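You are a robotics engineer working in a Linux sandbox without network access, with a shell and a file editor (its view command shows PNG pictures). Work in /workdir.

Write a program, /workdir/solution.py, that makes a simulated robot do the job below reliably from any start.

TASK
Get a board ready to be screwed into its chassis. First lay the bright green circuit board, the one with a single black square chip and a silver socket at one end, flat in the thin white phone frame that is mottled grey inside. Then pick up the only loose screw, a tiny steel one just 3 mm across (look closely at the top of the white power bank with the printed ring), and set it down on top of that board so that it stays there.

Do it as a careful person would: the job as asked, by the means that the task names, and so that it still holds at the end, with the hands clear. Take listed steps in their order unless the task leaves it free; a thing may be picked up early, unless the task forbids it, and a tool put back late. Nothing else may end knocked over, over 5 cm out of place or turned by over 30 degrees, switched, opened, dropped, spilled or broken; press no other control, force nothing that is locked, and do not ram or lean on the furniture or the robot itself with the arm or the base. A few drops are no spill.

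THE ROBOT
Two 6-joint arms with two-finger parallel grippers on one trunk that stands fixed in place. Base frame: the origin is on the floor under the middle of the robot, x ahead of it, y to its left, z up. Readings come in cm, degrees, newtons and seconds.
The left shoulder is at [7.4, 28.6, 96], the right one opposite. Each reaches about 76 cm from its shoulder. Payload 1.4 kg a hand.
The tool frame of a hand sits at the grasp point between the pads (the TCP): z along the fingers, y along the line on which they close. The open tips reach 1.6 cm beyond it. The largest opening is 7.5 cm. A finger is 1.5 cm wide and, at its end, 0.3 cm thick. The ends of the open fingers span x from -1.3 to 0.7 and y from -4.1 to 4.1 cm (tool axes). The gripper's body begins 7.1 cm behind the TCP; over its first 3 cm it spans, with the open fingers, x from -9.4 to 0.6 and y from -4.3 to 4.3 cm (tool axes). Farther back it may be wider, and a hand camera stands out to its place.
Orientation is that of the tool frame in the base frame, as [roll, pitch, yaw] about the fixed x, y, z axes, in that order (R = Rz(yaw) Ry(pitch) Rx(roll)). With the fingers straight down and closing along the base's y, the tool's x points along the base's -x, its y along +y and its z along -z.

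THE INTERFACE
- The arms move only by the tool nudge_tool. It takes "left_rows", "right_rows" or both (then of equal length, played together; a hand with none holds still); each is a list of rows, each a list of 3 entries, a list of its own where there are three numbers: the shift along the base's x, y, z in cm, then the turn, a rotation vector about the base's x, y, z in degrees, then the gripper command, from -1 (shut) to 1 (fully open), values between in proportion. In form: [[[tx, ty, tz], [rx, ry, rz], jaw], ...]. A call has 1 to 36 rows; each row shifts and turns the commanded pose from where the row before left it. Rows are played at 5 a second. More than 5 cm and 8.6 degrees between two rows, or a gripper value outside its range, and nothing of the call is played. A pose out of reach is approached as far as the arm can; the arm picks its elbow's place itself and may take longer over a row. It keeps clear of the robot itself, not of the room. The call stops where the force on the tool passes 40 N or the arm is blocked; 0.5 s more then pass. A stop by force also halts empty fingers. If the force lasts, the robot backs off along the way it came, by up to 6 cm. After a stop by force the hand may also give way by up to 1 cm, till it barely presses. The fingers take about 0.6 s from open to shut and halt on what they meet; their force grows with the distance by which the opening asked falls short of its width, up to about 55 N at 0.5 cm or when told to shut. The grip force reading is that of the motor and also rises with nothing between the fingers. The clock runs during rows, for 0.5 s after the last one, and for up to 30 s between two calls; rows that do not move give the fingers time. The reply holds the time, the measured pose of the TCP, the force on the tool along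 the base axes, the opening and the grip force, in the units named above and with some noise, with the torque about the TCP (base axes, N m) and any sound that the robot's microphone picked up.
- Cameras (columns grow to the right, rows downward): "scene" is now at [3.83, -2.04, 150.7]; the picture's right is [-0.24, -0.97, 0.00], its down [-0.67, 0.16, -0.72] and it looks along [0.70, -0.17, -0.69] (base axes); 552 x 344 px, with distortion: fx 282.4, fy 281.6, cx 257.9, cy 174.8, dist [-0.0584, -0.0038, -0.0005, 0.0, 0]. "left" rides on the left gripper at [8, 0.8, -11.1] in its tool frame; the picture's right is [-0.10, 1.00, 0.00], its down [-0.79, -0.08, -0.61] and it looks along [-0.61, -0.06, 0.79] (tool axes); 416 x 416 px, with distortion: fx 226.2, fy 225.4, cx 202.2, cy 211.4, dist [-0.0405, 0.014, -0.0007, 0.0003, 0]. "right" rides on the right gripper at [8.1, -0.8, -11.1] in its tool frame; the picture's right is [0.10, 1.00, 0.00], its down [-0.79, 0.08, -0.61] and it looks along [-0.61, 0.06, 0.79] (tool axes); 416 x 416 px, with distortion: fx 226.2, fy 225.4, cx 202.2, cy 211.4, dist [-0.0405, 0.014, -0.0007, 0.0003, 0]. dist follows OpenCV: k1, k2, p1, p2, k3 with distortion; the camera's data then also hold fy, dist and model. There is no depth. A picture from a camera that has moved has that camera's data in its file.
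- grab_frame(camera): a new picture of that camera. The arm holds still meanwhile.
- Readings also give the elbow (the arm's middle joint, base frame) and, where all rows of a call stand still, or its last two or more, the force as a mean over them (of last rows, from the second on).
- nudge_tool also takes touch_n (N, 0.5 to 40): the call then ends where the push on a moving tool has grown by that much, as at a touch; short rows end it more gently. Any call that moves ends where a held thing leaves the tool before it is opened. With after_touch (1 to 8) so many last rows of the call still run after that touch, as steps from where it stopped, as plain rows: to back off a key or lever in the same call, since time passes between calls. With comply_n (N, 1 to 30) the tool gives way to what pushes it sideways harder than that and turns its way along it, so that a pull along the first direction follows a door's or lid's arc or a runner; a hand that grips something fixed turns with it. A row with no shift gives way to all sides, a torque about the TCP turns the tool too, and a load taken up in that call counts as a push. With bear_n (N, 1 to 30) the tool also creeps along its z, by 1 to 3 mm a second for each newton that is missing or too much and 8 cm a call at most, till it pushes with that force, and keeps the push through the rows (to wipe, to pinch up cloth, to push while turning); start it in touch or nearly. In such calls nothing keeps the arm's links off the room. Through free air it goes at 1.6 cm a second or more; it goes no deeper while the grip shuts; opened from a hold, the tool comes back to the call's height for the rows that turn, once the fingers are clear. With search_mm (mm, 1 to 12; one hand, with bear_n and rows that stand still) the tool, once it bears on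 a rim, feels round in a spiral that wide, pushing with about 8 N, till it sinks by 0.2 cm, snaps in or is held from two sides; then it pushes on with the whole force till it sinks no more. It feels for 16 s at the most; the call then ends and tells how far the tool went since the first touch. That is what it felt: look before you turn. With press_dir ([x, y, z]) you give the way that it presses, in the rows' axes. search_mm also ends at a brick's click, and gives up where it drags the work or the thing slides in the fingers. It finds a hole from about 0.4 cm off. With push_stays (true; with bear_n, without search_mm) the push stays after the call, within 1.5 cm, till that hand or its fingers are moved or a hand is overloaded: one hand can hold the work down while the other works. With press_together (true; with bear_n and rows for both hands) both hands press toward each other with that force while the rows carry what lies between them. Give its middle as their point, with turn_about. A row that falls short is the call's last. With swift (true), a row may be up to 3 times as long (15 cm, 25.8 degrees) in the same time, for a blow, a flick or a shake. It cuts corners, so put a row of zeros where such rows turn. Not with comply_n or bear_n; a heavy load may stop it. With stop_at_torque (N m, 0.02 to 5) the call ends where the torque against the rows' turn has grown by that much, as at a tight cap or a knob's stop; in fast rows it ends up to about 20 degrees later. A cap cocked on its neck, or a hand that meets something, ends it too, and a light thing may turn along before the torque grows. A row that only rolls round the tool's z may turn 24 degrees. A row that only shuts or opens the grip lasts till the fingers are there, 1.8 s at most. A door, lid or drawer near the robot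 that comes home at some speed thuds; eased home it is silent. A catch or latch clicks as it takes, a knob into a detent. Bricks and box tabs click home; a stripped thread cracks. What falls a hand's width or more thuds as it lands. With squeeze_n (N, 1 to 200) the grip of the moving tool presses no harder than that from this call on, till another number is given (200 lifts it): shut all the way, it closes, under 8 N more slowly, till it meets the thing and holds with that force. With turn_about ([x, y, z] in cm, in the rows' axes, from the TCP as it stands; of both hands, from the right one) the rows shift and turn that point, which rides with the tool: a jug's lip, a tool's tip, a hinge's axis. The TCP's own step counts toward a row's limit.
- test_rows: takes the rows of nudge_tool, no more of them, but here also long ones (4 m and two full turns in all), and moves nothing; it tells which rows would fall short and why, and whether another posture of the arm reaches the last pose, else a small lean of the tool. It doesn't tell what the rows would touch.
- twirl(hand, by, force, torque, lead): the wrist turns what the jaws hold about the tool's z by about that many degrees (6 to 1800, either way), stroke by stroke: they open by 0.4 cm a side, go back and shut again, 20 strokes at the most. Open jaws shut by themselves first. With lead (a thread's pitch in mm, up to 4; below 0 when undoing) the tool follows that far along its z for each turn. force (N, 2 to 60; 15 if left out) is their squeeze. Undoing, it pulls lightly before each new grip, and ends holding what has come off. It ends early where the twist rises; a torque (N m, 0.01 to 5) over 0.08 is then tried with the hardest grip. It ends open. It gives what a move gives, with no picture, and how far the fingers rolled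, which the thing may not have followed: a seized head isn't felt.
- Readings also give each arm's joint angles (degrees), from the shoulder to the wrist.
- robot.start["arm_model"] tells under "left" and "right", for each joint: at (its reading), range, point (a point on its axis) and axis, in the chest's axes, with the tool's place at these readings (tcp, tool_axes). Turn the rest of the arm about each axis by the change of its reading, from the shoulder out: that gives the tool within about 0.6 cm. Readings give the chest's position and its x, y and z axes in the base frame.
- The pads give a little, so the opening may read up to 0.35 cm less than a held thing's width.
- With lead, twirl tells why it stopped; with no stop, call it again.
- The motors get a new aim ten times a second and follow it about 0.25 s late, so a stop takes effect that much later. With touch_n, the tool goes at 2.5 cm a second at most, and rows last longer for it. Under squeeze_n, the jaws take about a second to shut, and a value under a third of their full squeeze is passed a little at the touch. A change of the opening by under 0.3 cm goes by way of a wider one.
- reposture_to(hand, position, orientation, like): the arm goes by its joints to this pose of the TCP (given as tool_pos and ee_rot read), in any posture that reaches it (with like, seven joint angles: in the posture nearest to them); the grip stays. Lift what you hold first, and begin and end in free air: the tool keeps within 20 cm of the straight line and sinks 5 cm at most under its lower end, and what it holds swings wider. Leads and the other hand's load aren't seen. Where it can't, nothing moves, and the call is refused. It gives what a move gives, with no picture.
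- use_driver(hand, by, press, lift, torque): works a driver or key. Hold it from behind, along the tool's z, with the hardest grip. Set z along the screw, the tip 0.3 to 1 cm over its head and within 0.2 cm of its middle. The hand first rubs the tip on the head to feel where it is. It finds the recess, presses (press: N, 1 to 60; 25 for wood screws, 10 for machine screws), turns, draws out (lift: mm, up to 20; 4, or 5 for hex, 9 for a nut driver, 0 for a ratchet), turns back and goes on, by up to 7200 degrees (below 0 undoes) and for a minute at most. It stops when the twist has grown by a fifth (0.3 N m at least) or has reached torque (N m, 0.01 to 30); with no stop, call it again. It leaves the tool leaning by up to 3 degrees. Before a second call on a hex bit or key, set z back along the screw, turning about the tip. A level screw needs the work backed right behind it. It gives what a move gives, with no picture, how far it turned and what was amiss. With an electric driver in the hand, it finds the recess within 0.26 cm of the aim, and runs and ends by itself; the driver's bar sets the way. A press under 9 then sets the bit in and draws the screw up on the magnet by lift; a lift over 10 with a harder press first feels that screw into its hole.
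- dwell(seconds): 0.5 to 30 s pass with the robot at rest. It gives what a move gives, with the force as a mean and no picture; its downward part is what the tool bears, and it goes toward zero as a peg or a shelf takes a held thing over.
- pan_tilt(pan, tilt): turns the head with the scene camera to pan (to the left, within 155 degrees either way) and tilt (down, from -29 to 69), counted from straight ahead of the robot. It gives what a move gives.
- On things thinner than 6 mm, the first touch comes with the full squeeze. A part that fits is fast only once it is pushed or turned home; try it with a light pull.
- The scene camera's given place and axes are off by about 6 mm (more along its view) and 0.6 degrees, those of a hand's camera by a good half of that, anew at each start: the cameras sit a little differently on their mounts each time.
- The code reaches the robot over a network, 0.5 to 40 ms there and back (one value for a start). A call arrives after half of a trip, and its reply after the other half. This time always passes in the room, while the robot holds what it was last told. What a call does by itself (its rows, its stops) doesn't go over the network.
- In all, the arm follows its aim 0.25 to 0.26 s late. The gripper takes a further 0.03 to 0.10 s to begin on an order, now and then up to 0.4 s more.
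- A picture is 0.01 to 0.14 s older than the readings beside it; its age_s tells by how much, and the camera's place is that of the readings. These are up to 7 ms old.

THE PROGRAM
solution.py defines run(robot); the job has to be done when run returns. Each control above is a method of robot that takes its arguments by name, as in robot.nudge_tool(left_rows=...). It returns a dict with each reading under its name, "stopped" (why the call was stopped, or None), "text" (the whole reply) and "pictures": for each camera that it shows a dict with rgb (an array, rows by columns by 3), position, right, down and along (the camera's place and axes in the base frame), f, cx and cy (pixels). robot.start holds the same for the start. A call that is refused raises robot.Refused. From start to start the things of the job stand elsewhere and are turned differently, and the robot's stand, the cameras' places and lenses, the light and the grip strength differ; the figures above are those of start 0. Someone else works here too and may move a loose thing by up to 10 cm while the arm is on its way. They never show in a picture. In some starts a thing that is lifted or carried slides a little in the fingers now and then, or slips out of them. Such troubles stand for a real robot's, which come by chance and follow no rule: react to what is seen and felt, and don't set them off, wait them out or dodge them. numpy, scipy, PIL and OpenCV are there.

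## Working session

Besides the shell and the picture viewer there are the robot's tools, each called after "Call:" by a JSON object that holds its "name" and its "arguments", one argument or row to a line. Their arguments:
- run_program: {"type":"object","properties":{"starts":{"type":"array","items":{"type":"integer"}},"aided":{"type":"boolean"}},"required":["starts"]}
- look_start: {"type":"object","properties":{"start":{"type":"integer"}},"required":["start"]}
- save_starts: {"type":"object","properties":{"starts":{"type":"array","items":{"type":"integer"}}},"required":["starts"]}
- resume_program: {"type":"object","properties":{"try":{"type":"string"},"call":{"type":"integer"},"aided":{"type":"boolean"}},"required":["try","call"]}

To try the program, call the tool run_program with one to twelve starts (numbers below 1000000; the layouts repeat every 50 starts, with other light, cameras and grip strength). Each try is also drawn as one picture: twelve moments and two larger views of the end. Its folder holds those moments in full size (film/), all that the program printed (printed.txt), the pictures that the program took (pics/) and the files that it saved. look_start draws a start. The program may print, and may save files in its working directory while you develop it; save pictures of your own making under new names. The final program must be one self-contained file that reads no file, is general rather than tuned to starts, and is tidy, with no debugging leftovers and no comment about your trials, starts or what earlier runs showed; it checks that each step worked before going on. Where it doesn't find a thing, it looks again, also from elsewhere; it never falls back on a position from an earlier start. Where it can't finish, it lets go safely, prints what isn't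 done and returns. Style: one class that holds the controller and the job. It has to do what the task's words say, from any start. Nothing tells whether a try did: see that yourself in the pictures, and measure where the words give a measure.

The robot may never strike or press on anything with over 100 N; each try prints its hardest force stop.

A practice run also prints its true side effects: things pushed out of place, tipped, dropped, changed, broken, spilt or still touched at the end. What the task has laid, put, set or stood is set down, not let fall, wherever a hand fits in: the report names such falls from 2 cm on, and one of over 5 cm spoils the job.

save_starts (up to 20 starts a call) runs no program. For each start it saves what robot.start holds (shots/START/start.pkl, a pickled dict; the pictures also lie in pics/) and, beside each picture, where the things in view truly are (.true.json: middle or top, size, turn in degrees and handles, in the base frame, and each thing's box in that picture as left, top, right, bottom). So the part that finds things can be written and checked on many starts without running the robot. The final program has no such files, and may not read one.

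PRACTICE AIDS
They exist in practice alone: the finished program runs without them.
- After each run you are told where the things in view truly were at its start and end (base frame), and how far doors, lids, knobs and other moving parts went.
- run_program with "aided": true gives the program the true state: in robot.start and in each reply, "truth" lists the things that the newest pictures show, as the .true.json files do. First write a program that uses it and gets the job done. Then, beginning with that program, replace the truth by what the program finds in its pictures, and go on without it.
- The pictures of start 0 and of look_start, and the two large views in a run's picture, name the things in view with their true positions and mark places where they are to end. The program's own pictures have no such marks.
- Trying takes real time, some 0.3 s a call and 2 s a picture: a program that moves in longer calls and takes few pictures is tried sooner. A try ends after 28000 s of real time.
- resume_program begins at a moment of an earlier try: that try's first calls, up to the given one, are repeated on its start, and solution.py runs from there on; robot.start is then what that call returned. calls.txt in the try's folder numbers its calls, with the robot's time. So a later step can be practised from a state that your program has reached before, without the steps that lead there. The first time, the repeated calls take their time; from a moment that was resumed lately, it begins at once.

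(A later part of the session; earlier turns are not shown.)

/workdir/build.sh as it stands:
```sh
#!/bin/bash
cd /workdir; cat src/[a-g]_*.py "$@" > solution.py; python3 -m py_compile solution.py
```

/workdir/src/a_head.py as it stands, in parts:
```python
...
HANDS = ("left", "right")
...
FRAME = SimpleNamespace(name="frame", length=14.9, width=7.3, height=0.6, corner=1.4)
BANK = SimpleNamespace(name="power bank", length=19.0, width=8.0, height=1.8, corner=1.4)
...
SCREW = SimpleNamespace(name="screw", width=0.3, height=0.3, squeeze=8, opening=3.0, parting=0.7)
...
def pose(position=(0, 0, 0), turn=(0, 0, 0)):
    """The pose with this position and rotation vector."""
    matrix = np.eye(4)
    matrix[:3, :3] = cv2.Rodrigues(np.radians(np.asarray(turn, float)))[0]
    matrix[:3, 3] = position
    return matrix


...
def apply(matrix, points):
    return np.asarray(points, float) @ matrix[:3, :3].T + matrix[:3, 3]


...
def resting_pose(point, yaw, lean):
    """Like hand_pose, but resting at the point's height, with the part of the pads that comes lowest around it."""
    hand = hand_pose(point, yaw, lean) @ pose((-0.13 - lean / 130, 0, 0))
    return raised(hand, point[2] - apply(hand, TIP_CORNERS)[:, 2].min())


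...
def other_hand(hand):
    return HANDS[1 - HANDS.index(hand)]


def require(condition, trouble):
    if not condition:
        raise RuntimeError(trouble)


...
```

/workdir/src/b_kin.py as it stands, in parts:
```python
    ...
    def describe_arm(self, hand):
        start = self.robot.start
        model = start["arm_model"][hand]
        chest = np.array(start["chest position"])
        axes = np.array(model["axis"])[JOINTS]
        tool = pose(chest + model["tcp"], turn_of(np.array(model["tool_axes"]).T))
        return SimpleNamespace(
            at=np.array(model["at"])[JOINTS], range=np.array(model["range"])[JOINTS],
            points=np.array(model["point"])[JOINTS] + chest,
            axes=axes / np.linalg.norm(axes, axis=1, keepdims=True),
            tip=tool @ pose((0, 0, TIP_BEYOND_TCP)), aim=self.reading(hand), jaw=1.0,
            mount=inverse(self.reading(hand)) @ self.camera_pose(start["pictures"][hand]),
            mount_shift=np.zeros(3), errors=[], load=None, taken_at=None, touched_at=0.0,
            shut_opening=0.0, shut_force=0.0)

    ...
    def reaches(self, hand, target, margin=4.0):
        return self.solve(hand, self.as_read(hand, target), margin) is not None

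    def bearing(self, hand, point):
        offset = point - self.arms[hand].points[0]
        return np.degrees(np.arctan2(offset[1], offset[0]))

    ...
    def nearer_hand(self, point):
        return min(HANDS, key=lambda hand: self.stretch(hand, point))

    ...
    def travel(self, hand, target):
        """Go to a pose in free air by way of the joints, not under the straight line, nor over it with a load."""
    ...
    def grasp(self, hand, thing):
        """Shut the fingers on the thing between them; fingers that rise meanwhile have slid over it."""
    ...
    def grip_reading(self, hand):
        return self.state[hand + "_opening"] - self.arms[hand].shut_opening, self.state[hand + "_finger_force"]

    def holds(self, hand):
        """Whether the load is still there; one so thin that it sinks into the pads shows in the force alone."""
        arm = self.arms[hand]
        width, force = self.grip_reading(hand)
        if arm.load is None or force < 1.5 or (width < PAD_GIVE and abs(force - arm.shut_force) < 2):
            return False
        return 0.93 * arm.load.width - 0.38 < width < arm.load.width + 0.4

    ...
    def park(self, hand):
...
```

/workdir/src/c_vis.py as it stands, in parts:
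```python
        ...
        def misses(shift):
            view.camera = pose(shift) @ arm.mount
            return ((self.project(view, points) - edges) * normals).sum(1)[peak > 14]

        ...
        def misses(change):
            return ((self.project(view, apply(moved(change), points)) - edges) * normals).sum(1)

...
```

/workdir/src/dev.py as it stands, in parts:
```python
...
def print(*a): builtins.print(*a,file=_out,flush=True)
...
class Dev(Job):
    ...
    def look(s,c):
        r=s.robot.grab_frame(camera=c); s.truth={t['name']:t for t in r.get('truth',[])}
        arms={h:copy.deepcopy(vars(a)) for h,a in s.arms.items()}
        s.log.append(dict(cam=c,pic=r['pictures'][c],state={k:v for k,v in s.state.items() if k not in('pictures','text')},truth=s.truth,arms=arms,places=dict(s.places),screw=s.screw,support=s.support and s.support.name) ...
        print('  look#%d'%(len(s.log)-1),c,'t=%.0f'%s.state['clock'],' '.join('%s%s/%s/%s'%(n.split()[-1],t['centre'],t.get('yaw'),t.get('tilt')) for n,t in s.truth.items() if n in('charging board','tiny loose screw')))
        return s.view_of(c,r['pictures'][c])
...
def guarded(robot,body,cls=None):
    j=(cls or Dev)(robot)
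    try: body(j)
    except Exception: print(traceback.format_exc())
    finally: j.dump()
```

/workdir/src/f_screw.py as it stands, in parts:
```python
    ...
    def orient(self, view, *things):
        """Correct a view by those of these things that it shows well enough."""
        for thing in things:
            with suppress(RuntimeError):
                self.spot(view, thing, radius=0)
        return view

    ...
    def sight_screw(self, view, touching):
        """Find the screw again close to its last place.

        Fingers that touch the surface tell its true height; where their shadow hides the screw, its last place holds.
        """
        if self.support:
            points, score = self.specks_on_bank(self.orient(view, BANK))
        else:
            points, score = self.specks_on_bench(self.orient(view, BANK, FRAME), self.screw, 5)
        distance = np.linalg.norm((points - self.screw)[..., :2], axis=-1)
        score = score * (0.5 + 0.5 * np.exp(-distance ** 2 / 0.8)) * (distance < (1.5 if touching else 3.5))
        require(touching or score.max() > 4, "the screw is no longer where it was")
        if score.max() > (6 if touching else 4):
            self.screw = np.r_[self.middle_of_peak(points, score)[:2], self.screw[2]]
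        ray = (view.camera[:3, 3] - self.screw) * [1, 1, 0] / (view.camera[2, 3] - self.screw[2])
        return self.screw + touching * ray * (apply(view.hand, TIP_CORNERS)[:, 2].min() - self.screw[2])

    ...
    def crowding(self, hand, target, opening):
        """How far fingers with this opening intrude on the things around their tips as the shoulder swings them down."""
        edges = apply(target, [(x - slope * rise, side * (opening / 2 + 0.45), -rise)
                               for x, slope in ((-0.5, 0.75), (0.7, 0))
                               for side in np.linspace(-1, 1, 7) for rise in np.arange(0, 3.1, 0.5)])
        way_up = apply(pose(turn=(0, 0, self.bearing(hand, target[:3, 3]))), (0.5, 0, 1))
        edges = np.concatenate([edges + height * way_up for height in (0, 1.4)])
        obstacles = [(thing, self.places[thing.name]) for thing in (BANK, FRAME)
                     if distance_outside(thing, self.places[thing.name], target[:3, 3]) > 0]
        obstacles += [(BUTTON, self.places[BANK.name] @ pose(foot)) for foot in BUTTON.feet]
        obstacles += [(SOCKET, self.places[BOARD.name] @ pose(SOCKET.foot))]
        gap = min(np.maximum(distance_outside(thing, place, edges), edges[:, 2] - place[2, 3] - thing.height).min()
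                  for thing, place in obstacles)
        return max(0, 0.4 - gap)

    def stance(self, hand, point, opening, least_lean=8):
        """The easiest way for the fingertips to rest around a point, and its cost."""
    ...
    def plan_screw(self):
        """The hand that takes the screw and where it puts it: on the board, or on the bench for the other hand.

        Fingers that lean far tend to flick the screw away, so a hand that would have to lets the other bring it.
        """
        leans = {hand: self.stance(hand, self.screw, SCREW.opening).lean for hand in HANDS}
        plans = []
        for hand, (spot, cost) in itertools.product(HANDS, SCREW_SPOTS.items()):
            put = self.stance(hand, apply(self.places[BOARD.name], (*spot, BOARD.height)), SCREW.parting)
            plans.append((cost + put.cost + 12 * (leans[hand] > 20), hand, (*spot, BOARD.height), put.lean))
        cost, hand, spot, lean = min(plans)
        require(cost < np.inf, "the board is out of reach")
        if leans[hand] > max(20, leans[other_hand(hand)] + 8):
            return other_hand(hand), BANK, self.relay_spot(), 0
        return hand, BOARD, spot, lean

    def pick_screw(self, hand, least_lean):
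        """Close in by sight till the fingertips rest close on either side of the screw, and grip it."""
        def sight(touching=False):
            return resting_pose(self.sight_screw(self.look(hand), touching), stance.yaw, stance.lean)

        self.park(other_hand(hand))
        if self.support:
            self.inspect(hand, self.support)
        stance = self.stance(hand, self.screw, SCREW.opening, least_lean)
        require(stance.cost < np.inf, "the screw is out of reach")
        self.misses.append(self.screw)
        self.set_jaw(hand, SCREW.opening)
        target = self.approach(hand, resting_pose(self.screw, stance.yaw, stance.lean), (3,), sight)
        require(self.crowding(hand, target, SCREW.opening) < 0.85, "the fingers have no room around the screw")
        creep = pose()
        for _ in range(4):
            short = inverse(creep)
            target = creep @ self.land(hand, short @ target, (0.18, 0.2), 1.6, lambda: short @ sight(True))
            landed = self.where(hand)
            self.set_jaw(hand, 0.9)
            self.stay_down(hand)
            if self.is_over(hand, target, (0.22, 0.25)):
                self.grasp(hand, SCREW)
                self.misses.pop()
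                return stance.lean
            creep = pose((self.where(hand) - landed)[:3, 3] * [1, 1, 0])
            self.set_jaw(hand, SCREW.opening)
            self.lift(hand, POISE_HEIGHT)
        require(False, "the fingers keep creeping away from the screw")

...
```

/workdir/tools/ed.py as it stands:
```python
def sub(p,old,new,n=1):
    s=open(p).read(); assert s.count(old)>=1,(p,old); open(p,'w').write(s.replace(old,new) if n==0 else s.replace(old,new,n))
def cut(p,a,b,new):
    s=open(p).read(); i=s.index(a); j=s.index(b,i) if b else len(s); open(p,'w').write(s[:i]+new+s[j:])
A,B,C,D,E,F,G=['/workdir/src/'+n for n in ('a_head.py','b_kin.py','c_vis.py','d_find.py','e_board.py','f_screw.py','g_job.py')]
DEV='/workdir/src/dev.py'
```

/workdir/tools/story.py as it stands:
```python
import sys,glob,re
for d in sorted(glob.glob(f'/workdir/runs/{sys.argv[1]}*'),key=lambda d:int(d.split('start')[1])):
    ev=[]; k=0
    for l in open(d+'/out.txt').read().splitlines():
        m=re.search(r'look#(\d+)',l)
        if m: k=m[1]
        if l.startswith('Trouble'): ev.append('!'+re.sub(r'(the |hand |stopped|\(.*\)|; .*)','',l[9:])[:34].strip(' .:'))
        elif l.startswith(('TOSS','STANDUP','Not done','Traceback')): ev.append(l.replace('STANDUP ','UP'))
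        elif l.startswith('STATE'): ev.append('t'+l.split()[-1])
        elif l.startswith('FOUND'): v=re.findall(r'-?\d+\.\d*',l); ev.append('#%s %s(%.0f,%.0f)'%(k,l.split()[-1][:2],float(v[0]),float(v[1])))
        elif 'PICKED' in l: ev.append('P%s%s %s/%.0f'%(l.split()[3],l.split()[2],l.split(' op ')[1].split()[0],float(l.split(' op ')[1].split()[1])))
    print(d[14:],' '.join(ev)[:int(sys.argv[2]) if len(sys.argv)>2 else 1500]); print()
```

```bash
cd /workdir && python3 - <<'E'
exec(open('tools/ed.py').read())
sub(F,'''"""How far fingers with this opening intrude on the things around their tips as the shoulder swings them down."""''','''"""How far fingers with this opening intrude on the things around their tips on their way down."""''')
sub(F,'''        require(touching or score.max() > 4, "the screw is no longer where it was")
        if score.max() > (6 if touching else 4):''','''        require(touching or score.max() > 4 or len(self.misses) > 1, "the screw is no longer where it was")
        if score.max() > (6 if touching else 3):''')
sub(F,'''        Fingers that touch the surface tell its true height; where their shadow hides the screw, its last place holds.
''','''        Fingers that touch the surface tell its true height. The screw's last place holds where their shadow hides
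        it, or where it is faint and a second search has led here.
''')
sub(F,'''        Fingers that lean far tend to flick the screw away, so a hand that would have to lets the other bring it.
        """
        leans = {hand: self.stance(hand, self.screw, SCREW.opening).lean for hand in HANDS}
''','''        Fingers that lean far tend to flick the screw away, so a hand that would have to lets the other bring it.
        On the white bank the screw doesn't show from every side, so the hand that has found it there takes it.
        """
        leans = {hand: self.stance(hand, self.screw, SCREW.opening).lean for hand in HANDS}
        if self.support is BANK:
            leans[other_hand(self.nearer_hand(self.places[BANK.name][:3, 3]))] = np.inf
''')
sub(F,'''        """Close in by sight till the fingertips rest close on either side of the screw, and grip it."""
        def sight(touching=False):
            return resting_pose(self.sight_screw(self.look(hand), touching), stance.yaw, stance.lean)

''','''        """Close in by sight till the fingertips rest close on either side of the screw, and grip it.

        If the hand has to try again, it aims less deep after a grip on the head and deeper after any other.
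        """
        def sight(touching=False):
            point = self.sight_screw(self.look(hand), touching)
            return resting_pose(apply(pose(point, (0, 0, stance.yaw)), (depth, 0, 0)), stance.yaw, stance.lean)

        arm = self.arms[hand]
        depth = arm.depth
''')
sub(F,'''                self.grasp(hand, SCREW)
                self.misses.pop()
''','''                arm.depth = min(depth + 0.08, 0.16)
                self.grasp(hand, SCREW)
                if self.grip_reading(hand)[0] > SCREW.width / 2:
                    arm.depth = max(depth - 0.08, -0.08)
                self.misses.pop()
''')
sub(A,"shut_opening=0.0, shut_force=0.0)","shut_opening=0.0, shut_force=0.0, depth=0.0)")
E
cat > /tmp/t19.py <<'E'
def closeup(j,h,P,turn=0,aheads=(7,5,3,1,-1)):
    y=j.bearing(h,P)+turn
    for ahead in aheads:
        for lean in range(22+2*ahead,48,3):
            T=resting_pose(apply(pose(P,(0,0,y)),(ahead,0,2.6)),y,lean)
            if j.reaches(h,T,5):
                j.travel(h,T); print('CLOSE',ahead,lean); v=j.look(h); j.orient(v,FRAME); return
def body(j):
    j.run()
    try:
        P=np.r_[j.screw[:2],76.8]; h=j.nearer_hand(P)
        closeup(j,h,P); closeup(j,h,P,35); closeup(j,h,P,0,(0,-1)); print('FINAL'); j.look(h); j.park(h)
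    except Exception as e: print('no final look',e)
def run(robot): guarded(robot,body)
E
./build.sh src/dev.py /tmp/t19.py; awk 'length>120 {print FILENAME": "FNR}' src/[a-g]_*.py
```

```text
Traceback (most recent call last):
  File "<stdin>", line 43, in <module>
  File "<string>", line 2, in sub
AssertionError: ('/workdir/src/a_head.py', 'shut_opening=0.0, shut_force=0.0)')
```

Call:
{"name": "run_program", "arguments": {
  "starts": [131,87,100,101,106,107,109,110,111,114,117,120],
  "aided": true
}}

```text
start 131: the program ran to its end; ended at 115 s after 52 calls; force stops 0; side effects: none; picture: runs/051_start131/film.png
truly, at the start (base frame, cm): charging board middle [40.1, -16.1, 76.3], turned 1.0 degrees; white phone frame middle [57.7, -8.0, 76.3], turned -169.0 degrees; wireless power bank middle [42.9, 10.0, 76.9], turned 0.0 degrees; power bank button middle [45.4, 1.9, 77.9], slid to -0.0 (shut 0.0, open 0.2); red opened phone middle [63.5, 2.0, 76.4], turned -90.0 degrees
truly, at the end (base frame, cm): charging board middle [56.4, -8.2, 76.9], turned -170.0 degrees; white phone frame middle [57.7, -8.0, 76.3], turned -169.0 degrees; red opened phone middle [63.5, 2.0, 76.4], turned -90.0 degrees; wireless power bank middle [42.9, 10.0, 76.9], turned 0.0 degrees; hot plate power button middle [79.3, -0.2, 79.1], slid to -0.0 (shut 0.0, open 0.2); hot plate dial middle [78.5, -12.8, 78.8], turned to -50.0 degrees (shut -50.0, open 50.0); gold back cover middle [78.0, 10.5, 76.3], turned -4.0 degrees; screen hot plate middle [85.0, -7.0, 79.6], turned -90.0 degrees; battery charger middle [82.5, -30.0, 77.4], turned -90.0 degrees; charger lid middle [83.6, -29.9, 79.3], turned to -0.0 degrees (shut 0.0, open 105.0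); beige rag middle [84.9, 22.3, 77.0], its own corners [[76.3, 25.9, 76.3], [79.9, 14.7, 76.2], [92.4, 19.5, 76.6], [90.2, 29.7, 76.8]], 73% lying open; alcohol spray bottle middle [96.0, 0.5, 87.2], turned -90.0 degrees; alcohol spray bottle trigger middle [96.0, 3.5, 94.0], turned to -0.0 degrees (shut 0.0, open 20.0); dark grey phone middle [82.0, 28.4, 76.9], turned 13.0 degrees; screen hot plate cord middle [95.5, -18.8, 78.3]
truly, parts that move: power bank button slides from 0 (shut) to 2 (open) mm: -0 at the start, -0 to -0 on the way, -0 at the end; hot plate dial turns from -50 (shut) to 50 (open) degrees: -50 at the start, -50 to -50 on the way, -50 at the end; charger power button slides from 0 (shut) to 2 (open) mm: -0 at the start, -0 to -0 on the way, -0 at the end; charger lid turns from 0 (shut) to 105 (open) degrees: -0 at the start, -0 to -0 on the way, -0 at the end; hot plate power button slides from 0 (shut) to 2 (open) mm: -0 at the start, -0 to -0 on the way, -0 at the end; alcohol spray bottle trigger turns from 0 (shut) to 20 (open) degrees: -0 at the start, -0 to -0 on the way, -0 at the end

start 87: the program ran to its end; ended at 260 s after 122 calls; force stops 0; side effects: none; picture: runs/051_start87/film.png
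truly, at the start (base frame, cm): charging board middle [42.6, -24.0, 76.3], turned -94.0 degrees; white phone frame middle [50.6, -9.9, 76.3], turned -167.0 degrees; wireless power bank middle [52.9, 10.0, 76.9], turned 0.0 degrees; power bank button middle [55.4, 1.9, 77.9], slid to -0.0 (shut 0.0, open 0.2)
truly, at the end (base frame, cm): charging board middle [50.6, -10.1, 76.9], turned -167.0 degrees; white phone frame middle [50.6, -9.8, 76.3], turned -167.0 degrees; power bank button middle [55.4, 1.9, 77.9], slid to -0.0 (shut 0.0, open 0.2); wireless power bank middle [52.9, 10.0, 76.9], turned 0.0 degrees; red opened phone middle [73.5, 2.0, 76.4], turned -90.0 degrees; hot plate dial middle [88.5, -12.8, 78.8], turned to -50.0 degrees (shut -50.0, open 50.0); hot plate power button middle [89.3, -0.2, 79.1], slid to -0.0 (shut 0.0, open 0.2)
truly, parts that move: power bank button slides from 0 (shut) to 2 (open) mm: -0 at the start, -0 to -0 on the way, -0 at the end; hot plate dial turns from -50 (shut) to 50 (open) degrees: -50 at the start, -50 to -50 on the way, -50 at the end; hot plate power button slides from 0 (shut) to 2 (open) mm: -0 at the start, -0 to -0 on the way, -0 at the end; charger power button slides from 0 (shut) to 2 (open) mm: -0 at the start, -0 to -0 on the way, -0 at the end; charger lid turns from 0 (shut) to 105 (open) degrees: -0 at the start, -0 to -0 on the way, -0 at the end

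start 100: the program ran to its end; ended at 101 s after 47 calls; force stops 0; side effects: none; picture: runs/051_start100/film.png
truly, at the start (base frame, cm): charging board middle [44.2, -21.7, 76.3], turned -178.0 degrees; white phone frame middle [68.2, -15.0, 76.3], turned 47.0 degrees; wireless power bank middle [52.9, 10.0, 76.9], turned 0.0 degrees; power bank button middle [55.4, 1.9, 77.9], slid to -0.0 (shut 0.0, open 0.2)
truly, at the end (base frame, cm): charging board middle [68.0, -15.3, 76.9], turned -133.0 degrees; white phone frame middle [68.2, -15.0, 76.3], turned 47.0 degrees; tiny loose screw middle [52.9, 11.9, 77.9], turned -90.0 degrees; wireless power bank middle [52.9, 10.0, 76.9], turned 0.0 degrees; power bank button middle [55.4, 1.9, 77.9], slid to -0.0 (shut 0.0, open 0.2); red opened phone middle [73.5, 2.0, 76.4], turned -90.0 degrees; gold back cover middle [88.0, 10.5, 76.3], turned -4.0 degrees; hot plate power button middle [89.3, -0.2, 79.1], slid to -0.0 (shut 0.0, open 0.2); hot plate dial middle [88.5, -12.8, 78.8], turned to -50.0 degrees (shut -50.0, open 50.0); dark grey phone middle [92.0, 28.4, 76.9], turned 13.0 degrees; beige rag middle [94.9, 22.3, 77.0], its own corners [[86.3, 25.9, 76.3], [89.9, 14.7, 76.2], [102.4, 19.5, 76.6], [100.2, 29.7, 76.8]], 73% lying open; yellow tester screwdriver middle [85.8, 42.1, 76.9], turned 40.0 degrees; screen hot plate middle [95.0, -7.0, 79.6], turned -90.0 degrees; green precision screwdriver middle [92.5, 37.1, 77.0], turned -6.0 degrees
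truly, parts that move: power bank button slides from 0 (shut) to 2 (open) mm: -0 at the start, -0 to -0 on the way, -0 at the end; hot plate dial turns from -50 (shut) to 50 (open) degrees: -50 at the start, -50 to -50 on the way, -50 at the end; charger lid turns from 0 (shut) to 105 (open) degrees: -0 at the start, -0 to -0 on the way, -0 at the end; charger power button slides from 0 (shut) to 2 (open) mm: -0 at the start, -0 to -0 on the way, -0 at the end; hot plate power button slides from 0 (shut) to 2 (open) mm: -0 at the start, -0 to -0 on the way, -0 at the end

start 101: the program ran to its end; ended at 98 s after 48 calls; force stops 0; side effects: none; picture: runs/051_start101/film.png
truly, at the start (base frame, cm): charging board middle [37.3, -7.1, 76.3], turned -167.0 degrees; white phone frame middle [53.7, -0.2, 76.3], turned -36.0 degrees; wireless power bank middle [42.9, 20.0, 76.9], turned 0.0 degrees; power bank button middle [45.4, 11.9, 77.9], slid to -0.0 (shut 0.0, open 0.2); red opened phone middle [63.5, 12.0, 76.4], turned -90.0 degrees
truly, at the end (base frame, cm): charging board middle [53.6, -0.1, 76.9], turned 145.0 degrees; white phone frame middle [53.7, -0.2, 76.3], turned -36.0 degrees; tiny loose screw middle [42.9, 21.9, 77.9], turned -90.0 degrees; wireless power bank middle [42.9, 20.0, 76.9], turned 0.0 degrees; power bank button middle [45.4, 11.9, 77.9], slid to -0.0 (shut 0.0, open 0.2); red opened phone middle [63.5, 12.0, 76.4], turned -90.0 degrees; gold back cover middle [78.0, 20.5, 76.3], turned -4.0 degrees; hot plate power button middle [79.3, 9.8, 79.1], slid to -0.0 (shut 0.0, open 0.2); hot plate dial middle [78.5, -2.8, 78.8], turned to -50.0 degrees (shut -50.0, open 50.0); dark grey phone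 middle [82.0, 38.4, 76.9], turned 13.0 degrees; beige rag middle [84.9, 32.3, 77.0], its own corners [[76.3, 35.9, 76.3], [79.9, 24.7, 76.2], [92.4, 29.5, 76.6], [90.2, 39.7, 76.8]], 73% lying open; yellow tester screwdriver middle [75.8, 52.1, 76.9], turned 40.0 degrees; screen hot plate middle [85.0, 3.0, 79.6], turned -90.0 degrees; green precision screwdriver middle [82.5, 47.1, 77.0], turned -6.0 degrees; green lens cloth middle [89.9, 36.4, 76.4], its own corners [[87.0, 39.7, 76.3], [87.8, 32.8, 76.4], [88.0, 32.3, 76.5], [86.9, 39.2, 76.4]], 56% lying open
truly, parts that move: power bank button slides from 0 (shut) to 2 (open) mm: -0 at the start, -0 to -0 on the way, -0 at the end; hot plate dial turns from -50 (shut) to 50 (open) degrees: -50 at the start, -50 to -50 on the way, -50 at the end; charger lid turns from 0 (shut) to 105 (open) degrees: -0 at the start, -0 to -0 on the way, -0 at the end; hot plate power button slides from 0 (shut) to 2 (open) mm: -0 at the start, -0 to -0 on the way, -0 at the end

start 106: the program ran to its end; ended at 104 s after 50 calls; force stops 0; side effects: none; picture: runs/051_start106/film.png
truly, at the start (base frame, cm): charging board middle [47.6, -18.7, 76.3], turned -64.0 degrees; white phone frame middle [64.8, -8.8, 76.3], turned -108.0 degrees; wireless power bank middle [47.9, 15.0, 76.9], turned 0.0 degrees; power bank button middle [50.4, 6.9, 77.9], slid to -0.0 (shut 0.0, open 0.2)
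truly, at the end (base frame, cm): charging board middle [64.7, -8.6, 76.9], turned -110.0 degrees; white phone frame middle [64.8, -8.8, 76.3], turned -108.0 degrees; tiny loose screw middle [47.9, 16.9, 77.9], turned -90.0 degrees; wireless power bank middle [47.9, 15.0, 76.9], turned 0.0 degrees; power bank button middle [50.4, 6.9, 77.9], slid to -0.0 (shut 0.0, open 0.2); red opened phone middle [68.5, 7.0, 76.4], turned -90.0 degrees; gold back cover middle [83.0, 15.5, 76.3], turned -4.0 degrees; hot plate power button middle [84.3, 4.8, 79.1], slid to -0.0 (shut 0.0, open 0.2); hot plate dial middle [83.5, -7.8, 78.8], turned to -50.0 degrees (shut -50.0, open 50.0); dark grey phone middle [87.0, 33.4, 76.9], turned 13.0 degrees; beige rag middle [89.9, 27.3, 77.0], its own corners [[81.3, 30.9, 76.3], [84.9, 19.7, 76.2], [97.4, 24.5, 76.6], [95.2, 34.7, 76.8]], 73% lying open; screen hot plate middle [90.0, -2.0, 79.6], turned -90.0 degrees; yellow tester screwdriver middle [80.8, 47.1, 76.9], turned 40.0 degrees; green precision screwdriver middle [87.5, 42.1, 77.0], turned -6.0 degrees
truly, parts that move: power bank button slides from 0 (shut) to 2 (open) mm: -0 at the start, -0 to -0 on the way, -0 at the end; hot plate dial turns from -50 (shut) to 50 (open) degrees: -50 at the start, -50 to -50 on the way, -50 at the end; charger lid turns from 0 (shut) to 105 (open) degrees: -0 at the start, -0 to -0 on the way, -0 at the end; alcohol spray bottle trigger turns from 0 (shut) to 20 (open) degrees: -0 at the start, -0 to -0 on the way, -0 at the end; hot plate power button slides from 0 (shut) to 2 (open) mm: -0 at the start, -0 to -0 on the way, -0 at the end; charger power button slides from 0 (shut) to 2 (open) mm: -0 at the start, -0 to -0 on the way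, -0 at the end

start 107: the program ran to its end; ended at 166 s after 81 calls; force stops 0; side effects: none; picture: runs/051_start107/film.png
truly, at the start (base frame, cm): charging board middle [58.9, -24.5, 76.3], turned 177.0 degrees; white phone frame middle [67.5, -8.5, 76.3], turned 86.0 degrees; wireless power bank middle [52.9, 15.0, 76.9], turned 0.0 degrees; power bank button middle [55.4, 6.9, 77.9], slid to -0.0 (shut 0.0, open 0.2)
truly, at the end (base frame, cm): charging board middle [67.4, -8.8, 76.9], turned -94.0 degrees; white phone frame middle [67.2, -8.5, 76.3], turned 86.0 degrees; tiny loose screw middle [52.9, 16.9, 77.9], turned -90.0 degrees; wireless power bank middle [52.9, 15.0, 76.9], turned 0.0 degrees; power bank button middle [55.4, 6.9, 77.9], slid to -0.0 (shut 0.0, open 0.2); red opened phone middle [73.5, 7.0, 76.4], turned -90.0 degrees; gold back cover middle [88.0, 15.5, 76.3], turned -4.0 degrees; hot plate power button middle [89.3, 4.8, 79.1], slid to -0.0 (shut 0.0, open 0.2); hot plate dial middle [88.5, -7.8, 78.8], turned to -50.0 degrees (shut -50.0, open 50.0); dark grey phone middle [92.0, 33.4, 76.9], turned 13.0 degrees; beige rag middle [94.9, 27.3, 77.0], its own corners [[86.3, 30.9, 76.3], [89.9, 19.7, 76.2], [102.4, 24.5, 76.6], [100.2, 34.7, 76.8]], 73% lying open; yellow tester screwdriver middle [85.8, 47.1, 76.9], turned 40.0 degrees; screen hot plate middle [95.0, -2.0, 79.6], turned -90.0 degrees; green precision screwdriver middle [92.5, 42.1, 77.0], turned -6.0 degrees
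truly, parts that move: power bank button slides from 0 (shut) to 2 (open) mm: -0 at the start, -0 to -0 on the way, -0 at the end; hot plate dial turns from -50 (shut) to 50 (open) degrees: -50 at the start, -50 to -50 on the way, -50 at the end; charger lid turns from 0 (shut) to 105 (open) degrees: -0 at the start, -0 to -0 on the way, -0 at the end; hot plate power button slides from 0 (shut) to 2 (open) mm: -0 at the start, -0 to -0 on the way, -0 at the end; charger power button slides from 0 (shut) to 2 (open) mm: -0 at the start, -0 to -0 on the way, -0 at the end; soldering iron power button slides from 0 (shut) to 2 (open) mm: -0 at the start, -0 to -0 on the way, -0 at the end

start 109: the program ran to its end; ended at 138 s after 57 calls; force stops 0; side effects: none; picture: runs/051_start109/film.png
truly, at the start (base frame, cm): charging board middle [41.1, -3.6, 76.3], turned -122.0 degrees; white phone frame middle [65.4, 0.0, 76.3], turned -23.0 degrees; wireless power bank middle [47.9, 20.0, 76.9], turned 0.0 degrees; power bank button middle [50.4, 11.9, 77.9], slid to -0.0 (shut 0.0, open 0.2)
truly, at the end (base frame, cm): charging board middle [64.4, 0.2, 76.9], turned -23.0 degrees; white phone frame middle [65.4, 0.0, 76.3], turned -23.0 degrees; red opened phone middle [68.5, 12.0, 76.4], turned -90.0 degrees; power bank button middle [50.4, 11.9, 77.9], slid to -0.0 (shut 0.0, open 0.2); wireless power bank middle [47.9, 20.0, 76.9], turned 0.0 degrees; hot plate dial middle [83.5, -2.8, 78.8], turned to -50.0 degrees (shut -50.0, open 50.0); hot plate power button middle [84.3, 9.8, 79.1], slid to -0.0 (shut 0.0, open 0.2); screen hot plate middle [90.0, 3.0, 79.6], turned -90.0 degrees; gold back cover middle [83.0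, 20.5, 76.3], turned -4.0 degrees; battery charger middle [87.5, -20.0, 77.4], turned -90.0 degrees; charger lid middle [88.7, -19.9, 79.3], turned to -0.0 degrees (shut 0.0, open 105.0); alcohol spray bottle middle [101.0, 10.5, 87.2], turned -90.0 degrees; screen hot plate cord middle [100.5, -8.8, 78.3]; alcohol spray bottle trigger middle [101.0, 13.5, 94.0], turned to -0.0 degrees (shut 0.0, open 20.0); beige rag middle [89.9, 32.3, 77.0], its own corners [[81.3, 35.9, 76.3], [84.9, 24.7, 76.2], [97.4, 29.5, 76.6], [95.2, 39.7, 76.8]], 73% lying open; screen hot plate plug middle [104.0, -11.0, 87.0], turned -90.0 degrees
truly, parts that move: power bank button slides from 0 (shut) to 2 (open) mm: -0 at the start, -0 to -0 on the way, -0 at the end; hot plate dial turns from -50 (shut) to 50 (open) degrees: -50 at the start, -50 to -50 on the way, -50 at the end; hot plate power button slides from 0 (shut) to 2 (open) mm: -0 at the start, -0 to -0 on the way, -0 at the end; charger lid turns from 0 (shut) to 105 (open) degrees: -0 at the start, -0 to -0 on the way, -0 at the end; alcohol spray bottle trigger turns from 0 (shut) to 20 (open) degrees: -0 at the start, -0 to -0 on the way, -0 at the end

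start 110: the program ran to its end; ended at 126 s after 64 calls; force stops 0; side effects: none; picture: runs/051_start110/film.png
truly, at the start (base frame, cm): charging board middle [42.5, -17.8, 76.3], turned 171.0 degrees; white phone frame middle [69.4, -8.6, 76.3], turned -107.0 degrees; wireless power bank middle [52.9, 15.0, 76.9], turned 0.0 degrees; power bank button middle [55.4, 6.9, 77.9], slid to -0.0 (shut 0.0, open 0.2)
truly, at the end (base frame, cm): charging board middle [69.5, -8.7, 76.9], turned -109.0 degrees; white phone frame middle [69.2, -8.5, 76.3], turned -108.0 degrees; tiny loose screw middle [52.9, 16.9, 77.9], turned -90.0 degrees; wireless power bank middle [52.9, 15.0, 76.9], turned 0.0 degrees; power bank button middle [55.4, 6.9, 77.9], slid to -0.0 (shut 0.0, open 0.2); red opened phone middle [73.5, 7.0, 76.4], turned -90.0 degrees; gold back cover middle [88.0, 15.5, 76.3], turned -4.0 degrees; hot plate power button middle [89.3, 4.8, 79.1], slid to -0.0 (shut 0.0, open 0.2); hot plate dial middle [88.5, -7.8, 78.8], turned to -50.0 degrees (shut -50.0, open 50.0); dark grey phone middle [92.0, 33.4, 76.9], turned 13.0 degrees; beige rag middle [94.9, 27.3, 77.0], its own corners [[86.3, 30.9, 76.3], [89.9, 19.7, 76.2], [102.4, 24.5, 76.6], [100.2, 34.7, 76.8]], 73% lying open; yellow tester screwdriver middle [85.8, 47.1, 76.9], turned 40.0 degrees; screen hot plate middle [95.0, -2.0, 79.6], turned -90.0 degrees; green precision screwdriver middle [92.5, 42.1, 77.0], turned -6.0 degrees
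truly, parts that move: power bank button slides from 0 (shut) to 2 (open) mm: -0 at the start, -0 to -0 on the way, -0 at the end; hot plate dial turns from -50 (shut) to 50 (open) degrees: -50 at the start, -50 to -50 on the way, -50 at the end; charger lid turns from 0 (shut) to 105 (open) degrees: -0 at the start, -0 to -0 on the way, -0 at the end; hot plate power button slides from 0 (shut) to 2 (open) mm: -0 at the start, -0 to -0 on the way, -0 at the end; charger power button slides from 0 (shut) to 2 (open) mm: -0 at the start, -0 to -0 on the way, -0 at the end

start 111: the program ran to its end; ended at 90 s after 47 calls; force stops 0; side effects: none; picture: runs/051_start111/film.png
truly, at the start (base frame, cm): charging board middle [36.4, -16.1, 76.3], turned -80.0 degrees; white phone frame middle [57.6, -11.0, 76.3], turned 105.0 degrees; power bank button middle [45.4, 6.9, 77.9], slid to -0.0 (shut 0.0, open 0.2); wireless power bank middle [42.9, 15.0, 76.9], turned 0.0 degrees; red opened phone middle [63.5, 7.0, 76.4], turned -90.0 degrees
truly, at the end (base frame, cm): charging board middle [55.8, -16.6, 76.9], turned -75.0 degrees; white phone frame middle [56.0, -16.4, 76.3], turned 105.0 degrees; tiny loose screw middle [42.9, 16.9, 77.9], turned -90.0 degrees; wireless power bank middle [42.9, 15.0, 76.9], turned 0.0 degrees; power bank button middle [45.4, 6.9, 77.9], slid to -0.0 (shut 0.0, open 0.2); red opened phone middle [63.5, 7.0, 76.4], turned -90.0 degrees; gold back cover middle [78.0, 15.5, 76.3], turned -4.0 degrees; hot plate power button middle [79.3, 4.8, 79.1], slid to -0.0 (shut 0.0, open 0.2); hot plate dial middle [78.5, -7.8, 78.8], turned to -50.0 degrees (shut -50.0, open 50.0); dark grey phone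 middle [82.0, 33.4, 76.9], turned 13.0 degrees; beige rag middle [84.9, 27.3, 77.0], its own corners [[76.3, 30.9, 76.3], [79.9, 19.7, 76.2], [92.4, 24.5, 76.6], [90.2, 34.7, 76.8]], 73% lying open; yellow tester screwdriver middle [75.8, 47.1, 76.9], turned 40.0 degrees; screen hot plate middle [85.0, -2.0, 79.6], turned -90.0 degrees; green precision screwdriver middle [82.5, 42.1, 77.0], turned -6.0 degrees
truly, parts that move: power bank button slides from 0 (shut) to 2 (open) mm: -0 at the start, -0 to -0 on the way, -0 at the end; hot plate dial turns from -50 (shut) to 50 (open) degrees: -50 at the start, -50 to -50 on the way, -50 at the end; charger lid turns from 0 (shut) to 105 (open) degrees: -0 at the start, -0 to -0 on the way, -0 at the end; charger power button slides from 0 (shut) to 2 (open) mm: -0 at the start, -0 to -0 on the way, -0 at the end; hot plate power button slides from 0 (shut) to 2 (open) mm: -0 at the start, -0 to -0 on the way, -0 at the end

start 114: the program ran to its end; ended at 209 s after 119 calls; force stops 0; side effects: none; picture: runs/051_start114/film.png
truly, at the start (base frame, cm): charging board middle [35.0, -4.8, 76.3], turned -160.0 degrees; white phone frame middle [48.0, -2.0, 76.3], turned -90.0 degrees; wireless power bank middle [42.9, 15.0, 76.9], turned 0.0 degrees; power bank button middle [45.4, 6.9, 77.9], slid to -0.0 (shut 0.0, open 0.2); red opened phone middle [63.5, 7.0, 76.4], turned -90.0 degrees
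truly, at the end (base frame, cm): charging board middle [48.2, -1.4, 76.9], turned -91.0 degrees; white phone frame middle [48.0, -2.0, 76.3], turned -90.0 degrees; power bank button middle [45.4, 7.0, 77.9], slid to -0.0 (shut 0.0, open 0.2); wireless power bank middle [42.9, 15.1, 76.9], turned 0.0 degrees; red opened phone middle [63.5, 7.0, 76.4], turned -90.0 degrees; hot plate power button middle [79.3, 4.8, 79.1], slid to -0.0 (shut 0.0, open 0.2); gold back cover middle [78.0, 15.5, 76.3], turned -4.0 degrees; screen hot plate middle [85.0, -2.0, 79.6], turned -90.0 degrees; battery charger middle [82.5, -25.0, 77.4], turned -90.0 degrees; charger lid middle [83.7, -24.9, 79.3], turned to -0.0 degrees (shut 0.0, open 105.0)
truly, parts that move: power bank button slides from 0 (shut) to 2 (open) mm: -0 at the start, -0 to -0 on the way, -0 at the end; hot plate dial turns from -50 (shut) to 50 (open) degrees: -50 at the start, -50 to -50 on the way, -50 at the end; hot plate power button slides from 0 (shut) to 2 (open) mm: -0 at the start, -0 to -0 on the way, -0 at the end; charger lid turns from 0 (shut) to 105 (open) degrees: -0 at the start, -0 to -0 on the way, -0 at the end; charger power button slides from 0 (shut) to 2 (open) mm: -0 at the start, -0 to -0 on the way, -0 at the end

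start 117: the program ran to its end; ended at 159 s after 79 calls; force stops 0; side effects: none; picture: runs/051_start117/film.png
truly, at the start (base frame, cm): charging board middle [44.1, -17.0, 76.3], turned -114.0 degrees; white phone frame middle [57.1, -2.7, 76.3], turned 150.0 degrees; power bank button middle [50.4, 11.9, 77.9], slid to -0.0 (shut 0.0, open 0.2); wireless power bank middle [47.9, 20.0, 76.9], turned 0.0 degrees; red opened phone middle [68.5, 12.0, 76.4], turned -90.0 degrees
truly, at the end (base frame, cm): charging board middle [57.0, -2.9, 76.9], turned -31.0 degrees; white phone frame middle [57.1, -2.7, 76.3], turned 150.0 degrees; red opened phone middle [68.5, 12.0, 76.4], turned -90.0 degrees; wireless power bank middle [47.9, 20.0, 76.9], turned 0.0 degrees; hot plate dial middle [83.5, -2.8, 78.8], turned to -50.0 degrees (shut -50.0, open 50.0); hot plate power button middle [84.3, 9.8, 79.1], slid to -0.0 (shut 0.0, open 0.2); screen hot plate middle [90.0, 3.0, 79.6], turned -90.0 degrees; gold back cover middle [83.0, 20.5, 76.3], turned -4.0 degrees; battery charger middle [87.5, -20.0, 77.4], turned -90.0 degrees; charger lid middle [88.7, -19.9, 79.3], turned to -0.0 degrees (shut 0.0, open 105.0)
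truly, parts that move: power bank button slides from 0 (shut) to 2 (open) mm: -0 at the start, -0 to -0 on the way, -0 at the end; hot plate dial turns from -50 (shut) to 50 (open) degrees: -50 at the start, -50 to -50 on the way, -50 at the end; charger lid turns from 0 (shut) to 105 (open) degrees: -0 at the start, -0 to -0 on the way, -0 at the end; hot plate power button slides from 0 (shut) to 2 (open) mm: -0 at the start, -0 to -0 on the way, -0 at the end

start 120: the program ran to its end; ended at 104 s after 50 calls; force stops 0; side effects: none; picture: runs/051_start120/film.png
truly, at the start (base frame, cm): charging board middle [44.5, -17.5, 76.3], turned 77.0 degrees; white phone frame middle [57.2, -7.6, 76.3], turned -116.0 degrees; wireless power bank middle [42.9, 15.0, 76.9], turned 0.0 degrees; power bank button middle [45.4, 6.9, 77.9], slid to -0.0 (shut 0.0, open 0.2); red opened phone middle [63.5, 7.0, 76.4], turned -90.0 degrees
truly, at the end (base frame, cm): charging board middle [57.3, -7.5, 76.9], turned 63.0 degrees; white phone frame middle [57.2, -7.6, 76.3], turned -116.0 degrees; red opened phone middle [63.5, 7.0, 76.4], turned -90.0 degrees; wireless power bank middle [42.9, 15.0, 76.9], turned 0.0 degrees; hot plate power button middle [79.3, 4.8, 79.1], slid to -0.0 (shut 0.0, open 0.2); screen hot plate middle [85.0, -2.0, 79.6], turned -90.0 degrees; gold back cover middle [78.0, 15.5, 76.3], turned -4.0 degrees; battery charger middle [82.5, -25.0, 77.4], turned -90.0 degrees; charger lid middle [83.6, -24.9, 79.3], turned to -0.0 degrees (shut 0.0, open 105.0); alcohol spray bottle middle [96.0, 5.5, 87.2], turned -90.0 degrees; screen hot plate cord middle [95.5, -13.8, 78.3]; alcohol spray bottle trigger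 middle [96.0, 8.5, 94.0], turned to -0.0 degrees (shut 0.0, open 20.0); beige rag middle [84.9, 27.3, 77.0], its own corners [[76.3, 30.9, 76.3], [79.9, 19.7, 76.2], [92.4, 24.5, 76.6], [90.2, 34.7, 76.8]], 73% lying open
truly, parts that move: power bank button slides from 0 (shut) to 2 (open) mm: -0 at the start, -0 to -0 on the way, -0 at the end; hot plate dial turns from -50 (shut) to 50 (open) degrees: -50 at the start, -50 to -50 on the way, -50 at the end; hot plate power button slides from 0 (shut) to 2 (open) mm: -0 at the start, -0 to -0 on the way, -0 at the end; charger lid turns from 0 (shut) to 105 (open) degrees: -0 at the start, -0 to -0 on the way, -0 at the end; alcohol spray bottle trigger turns from 0 (shut) to 20 (open) degrees: -0 at the start, -0 to -0 on the way, -0 at the end
```

```bash
cd /workdir && tail -3 runs/051_start100/out.txt; grep -n "shut_force=0.0" src/*.py; sed -i 's/shut_opening=0.0, shut_force=0.0)/shut_opening=0.0, shut_force=0.0, depth=0.0)/' src/*.py; sed -i "s/print('FINAL'); j.look(h); j.park(h)/print('FINAL'); j.park(h); j.look(h)/" /tmp/t19.py; ./build.sh src/dev.py /tmp/t19.py; grep -n "depth" solution.py | head -20; python3 -m pyflakes solution.py 2>&1 | head; python3 tools/story.py 051 300 | grep .
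```

```text
            ^^^^^^^^^
AttributeError: 'types.SimpleNamespace' object has no attribute 'depth'

src/b_kin.py:16:            shut_opening=0.0, shut_force=0.0)
154:            shut_opening=0.0, shut_force=0.0, depth=0.0)
317:    def land(self, hand, target, tolerance, depth, sight=None):
323:            self.touch_down(hand, aim[2, 3] - depth)
1075:            return resting_pose(apply(pose(point, (0, 0, stance.yaw)), (depth, 0, 0)), stance.yaw, stance.lean)
1078:        depth = arm.depth
1096:                arm.depth = min(depth + 0.08, 0.16)
1099:                    arm.depth = max(depth - 0.08, -0.08)
python3.13: No module named pyflakesTraceback (most recent call last):
  File "/workdir/tools/story.py", line 11, in <module>
    elif 'PICKED' in l: ev.append('P%s%s %s/%.0f'%(l.split()[3],l.split()[2],l.split(' op ')[1].split()[0],float(l.split(' op ')[1].split()[1])))
                                                                             ~~~~~~~~~~~~~~~^^^
IndexError: list index out of range
```

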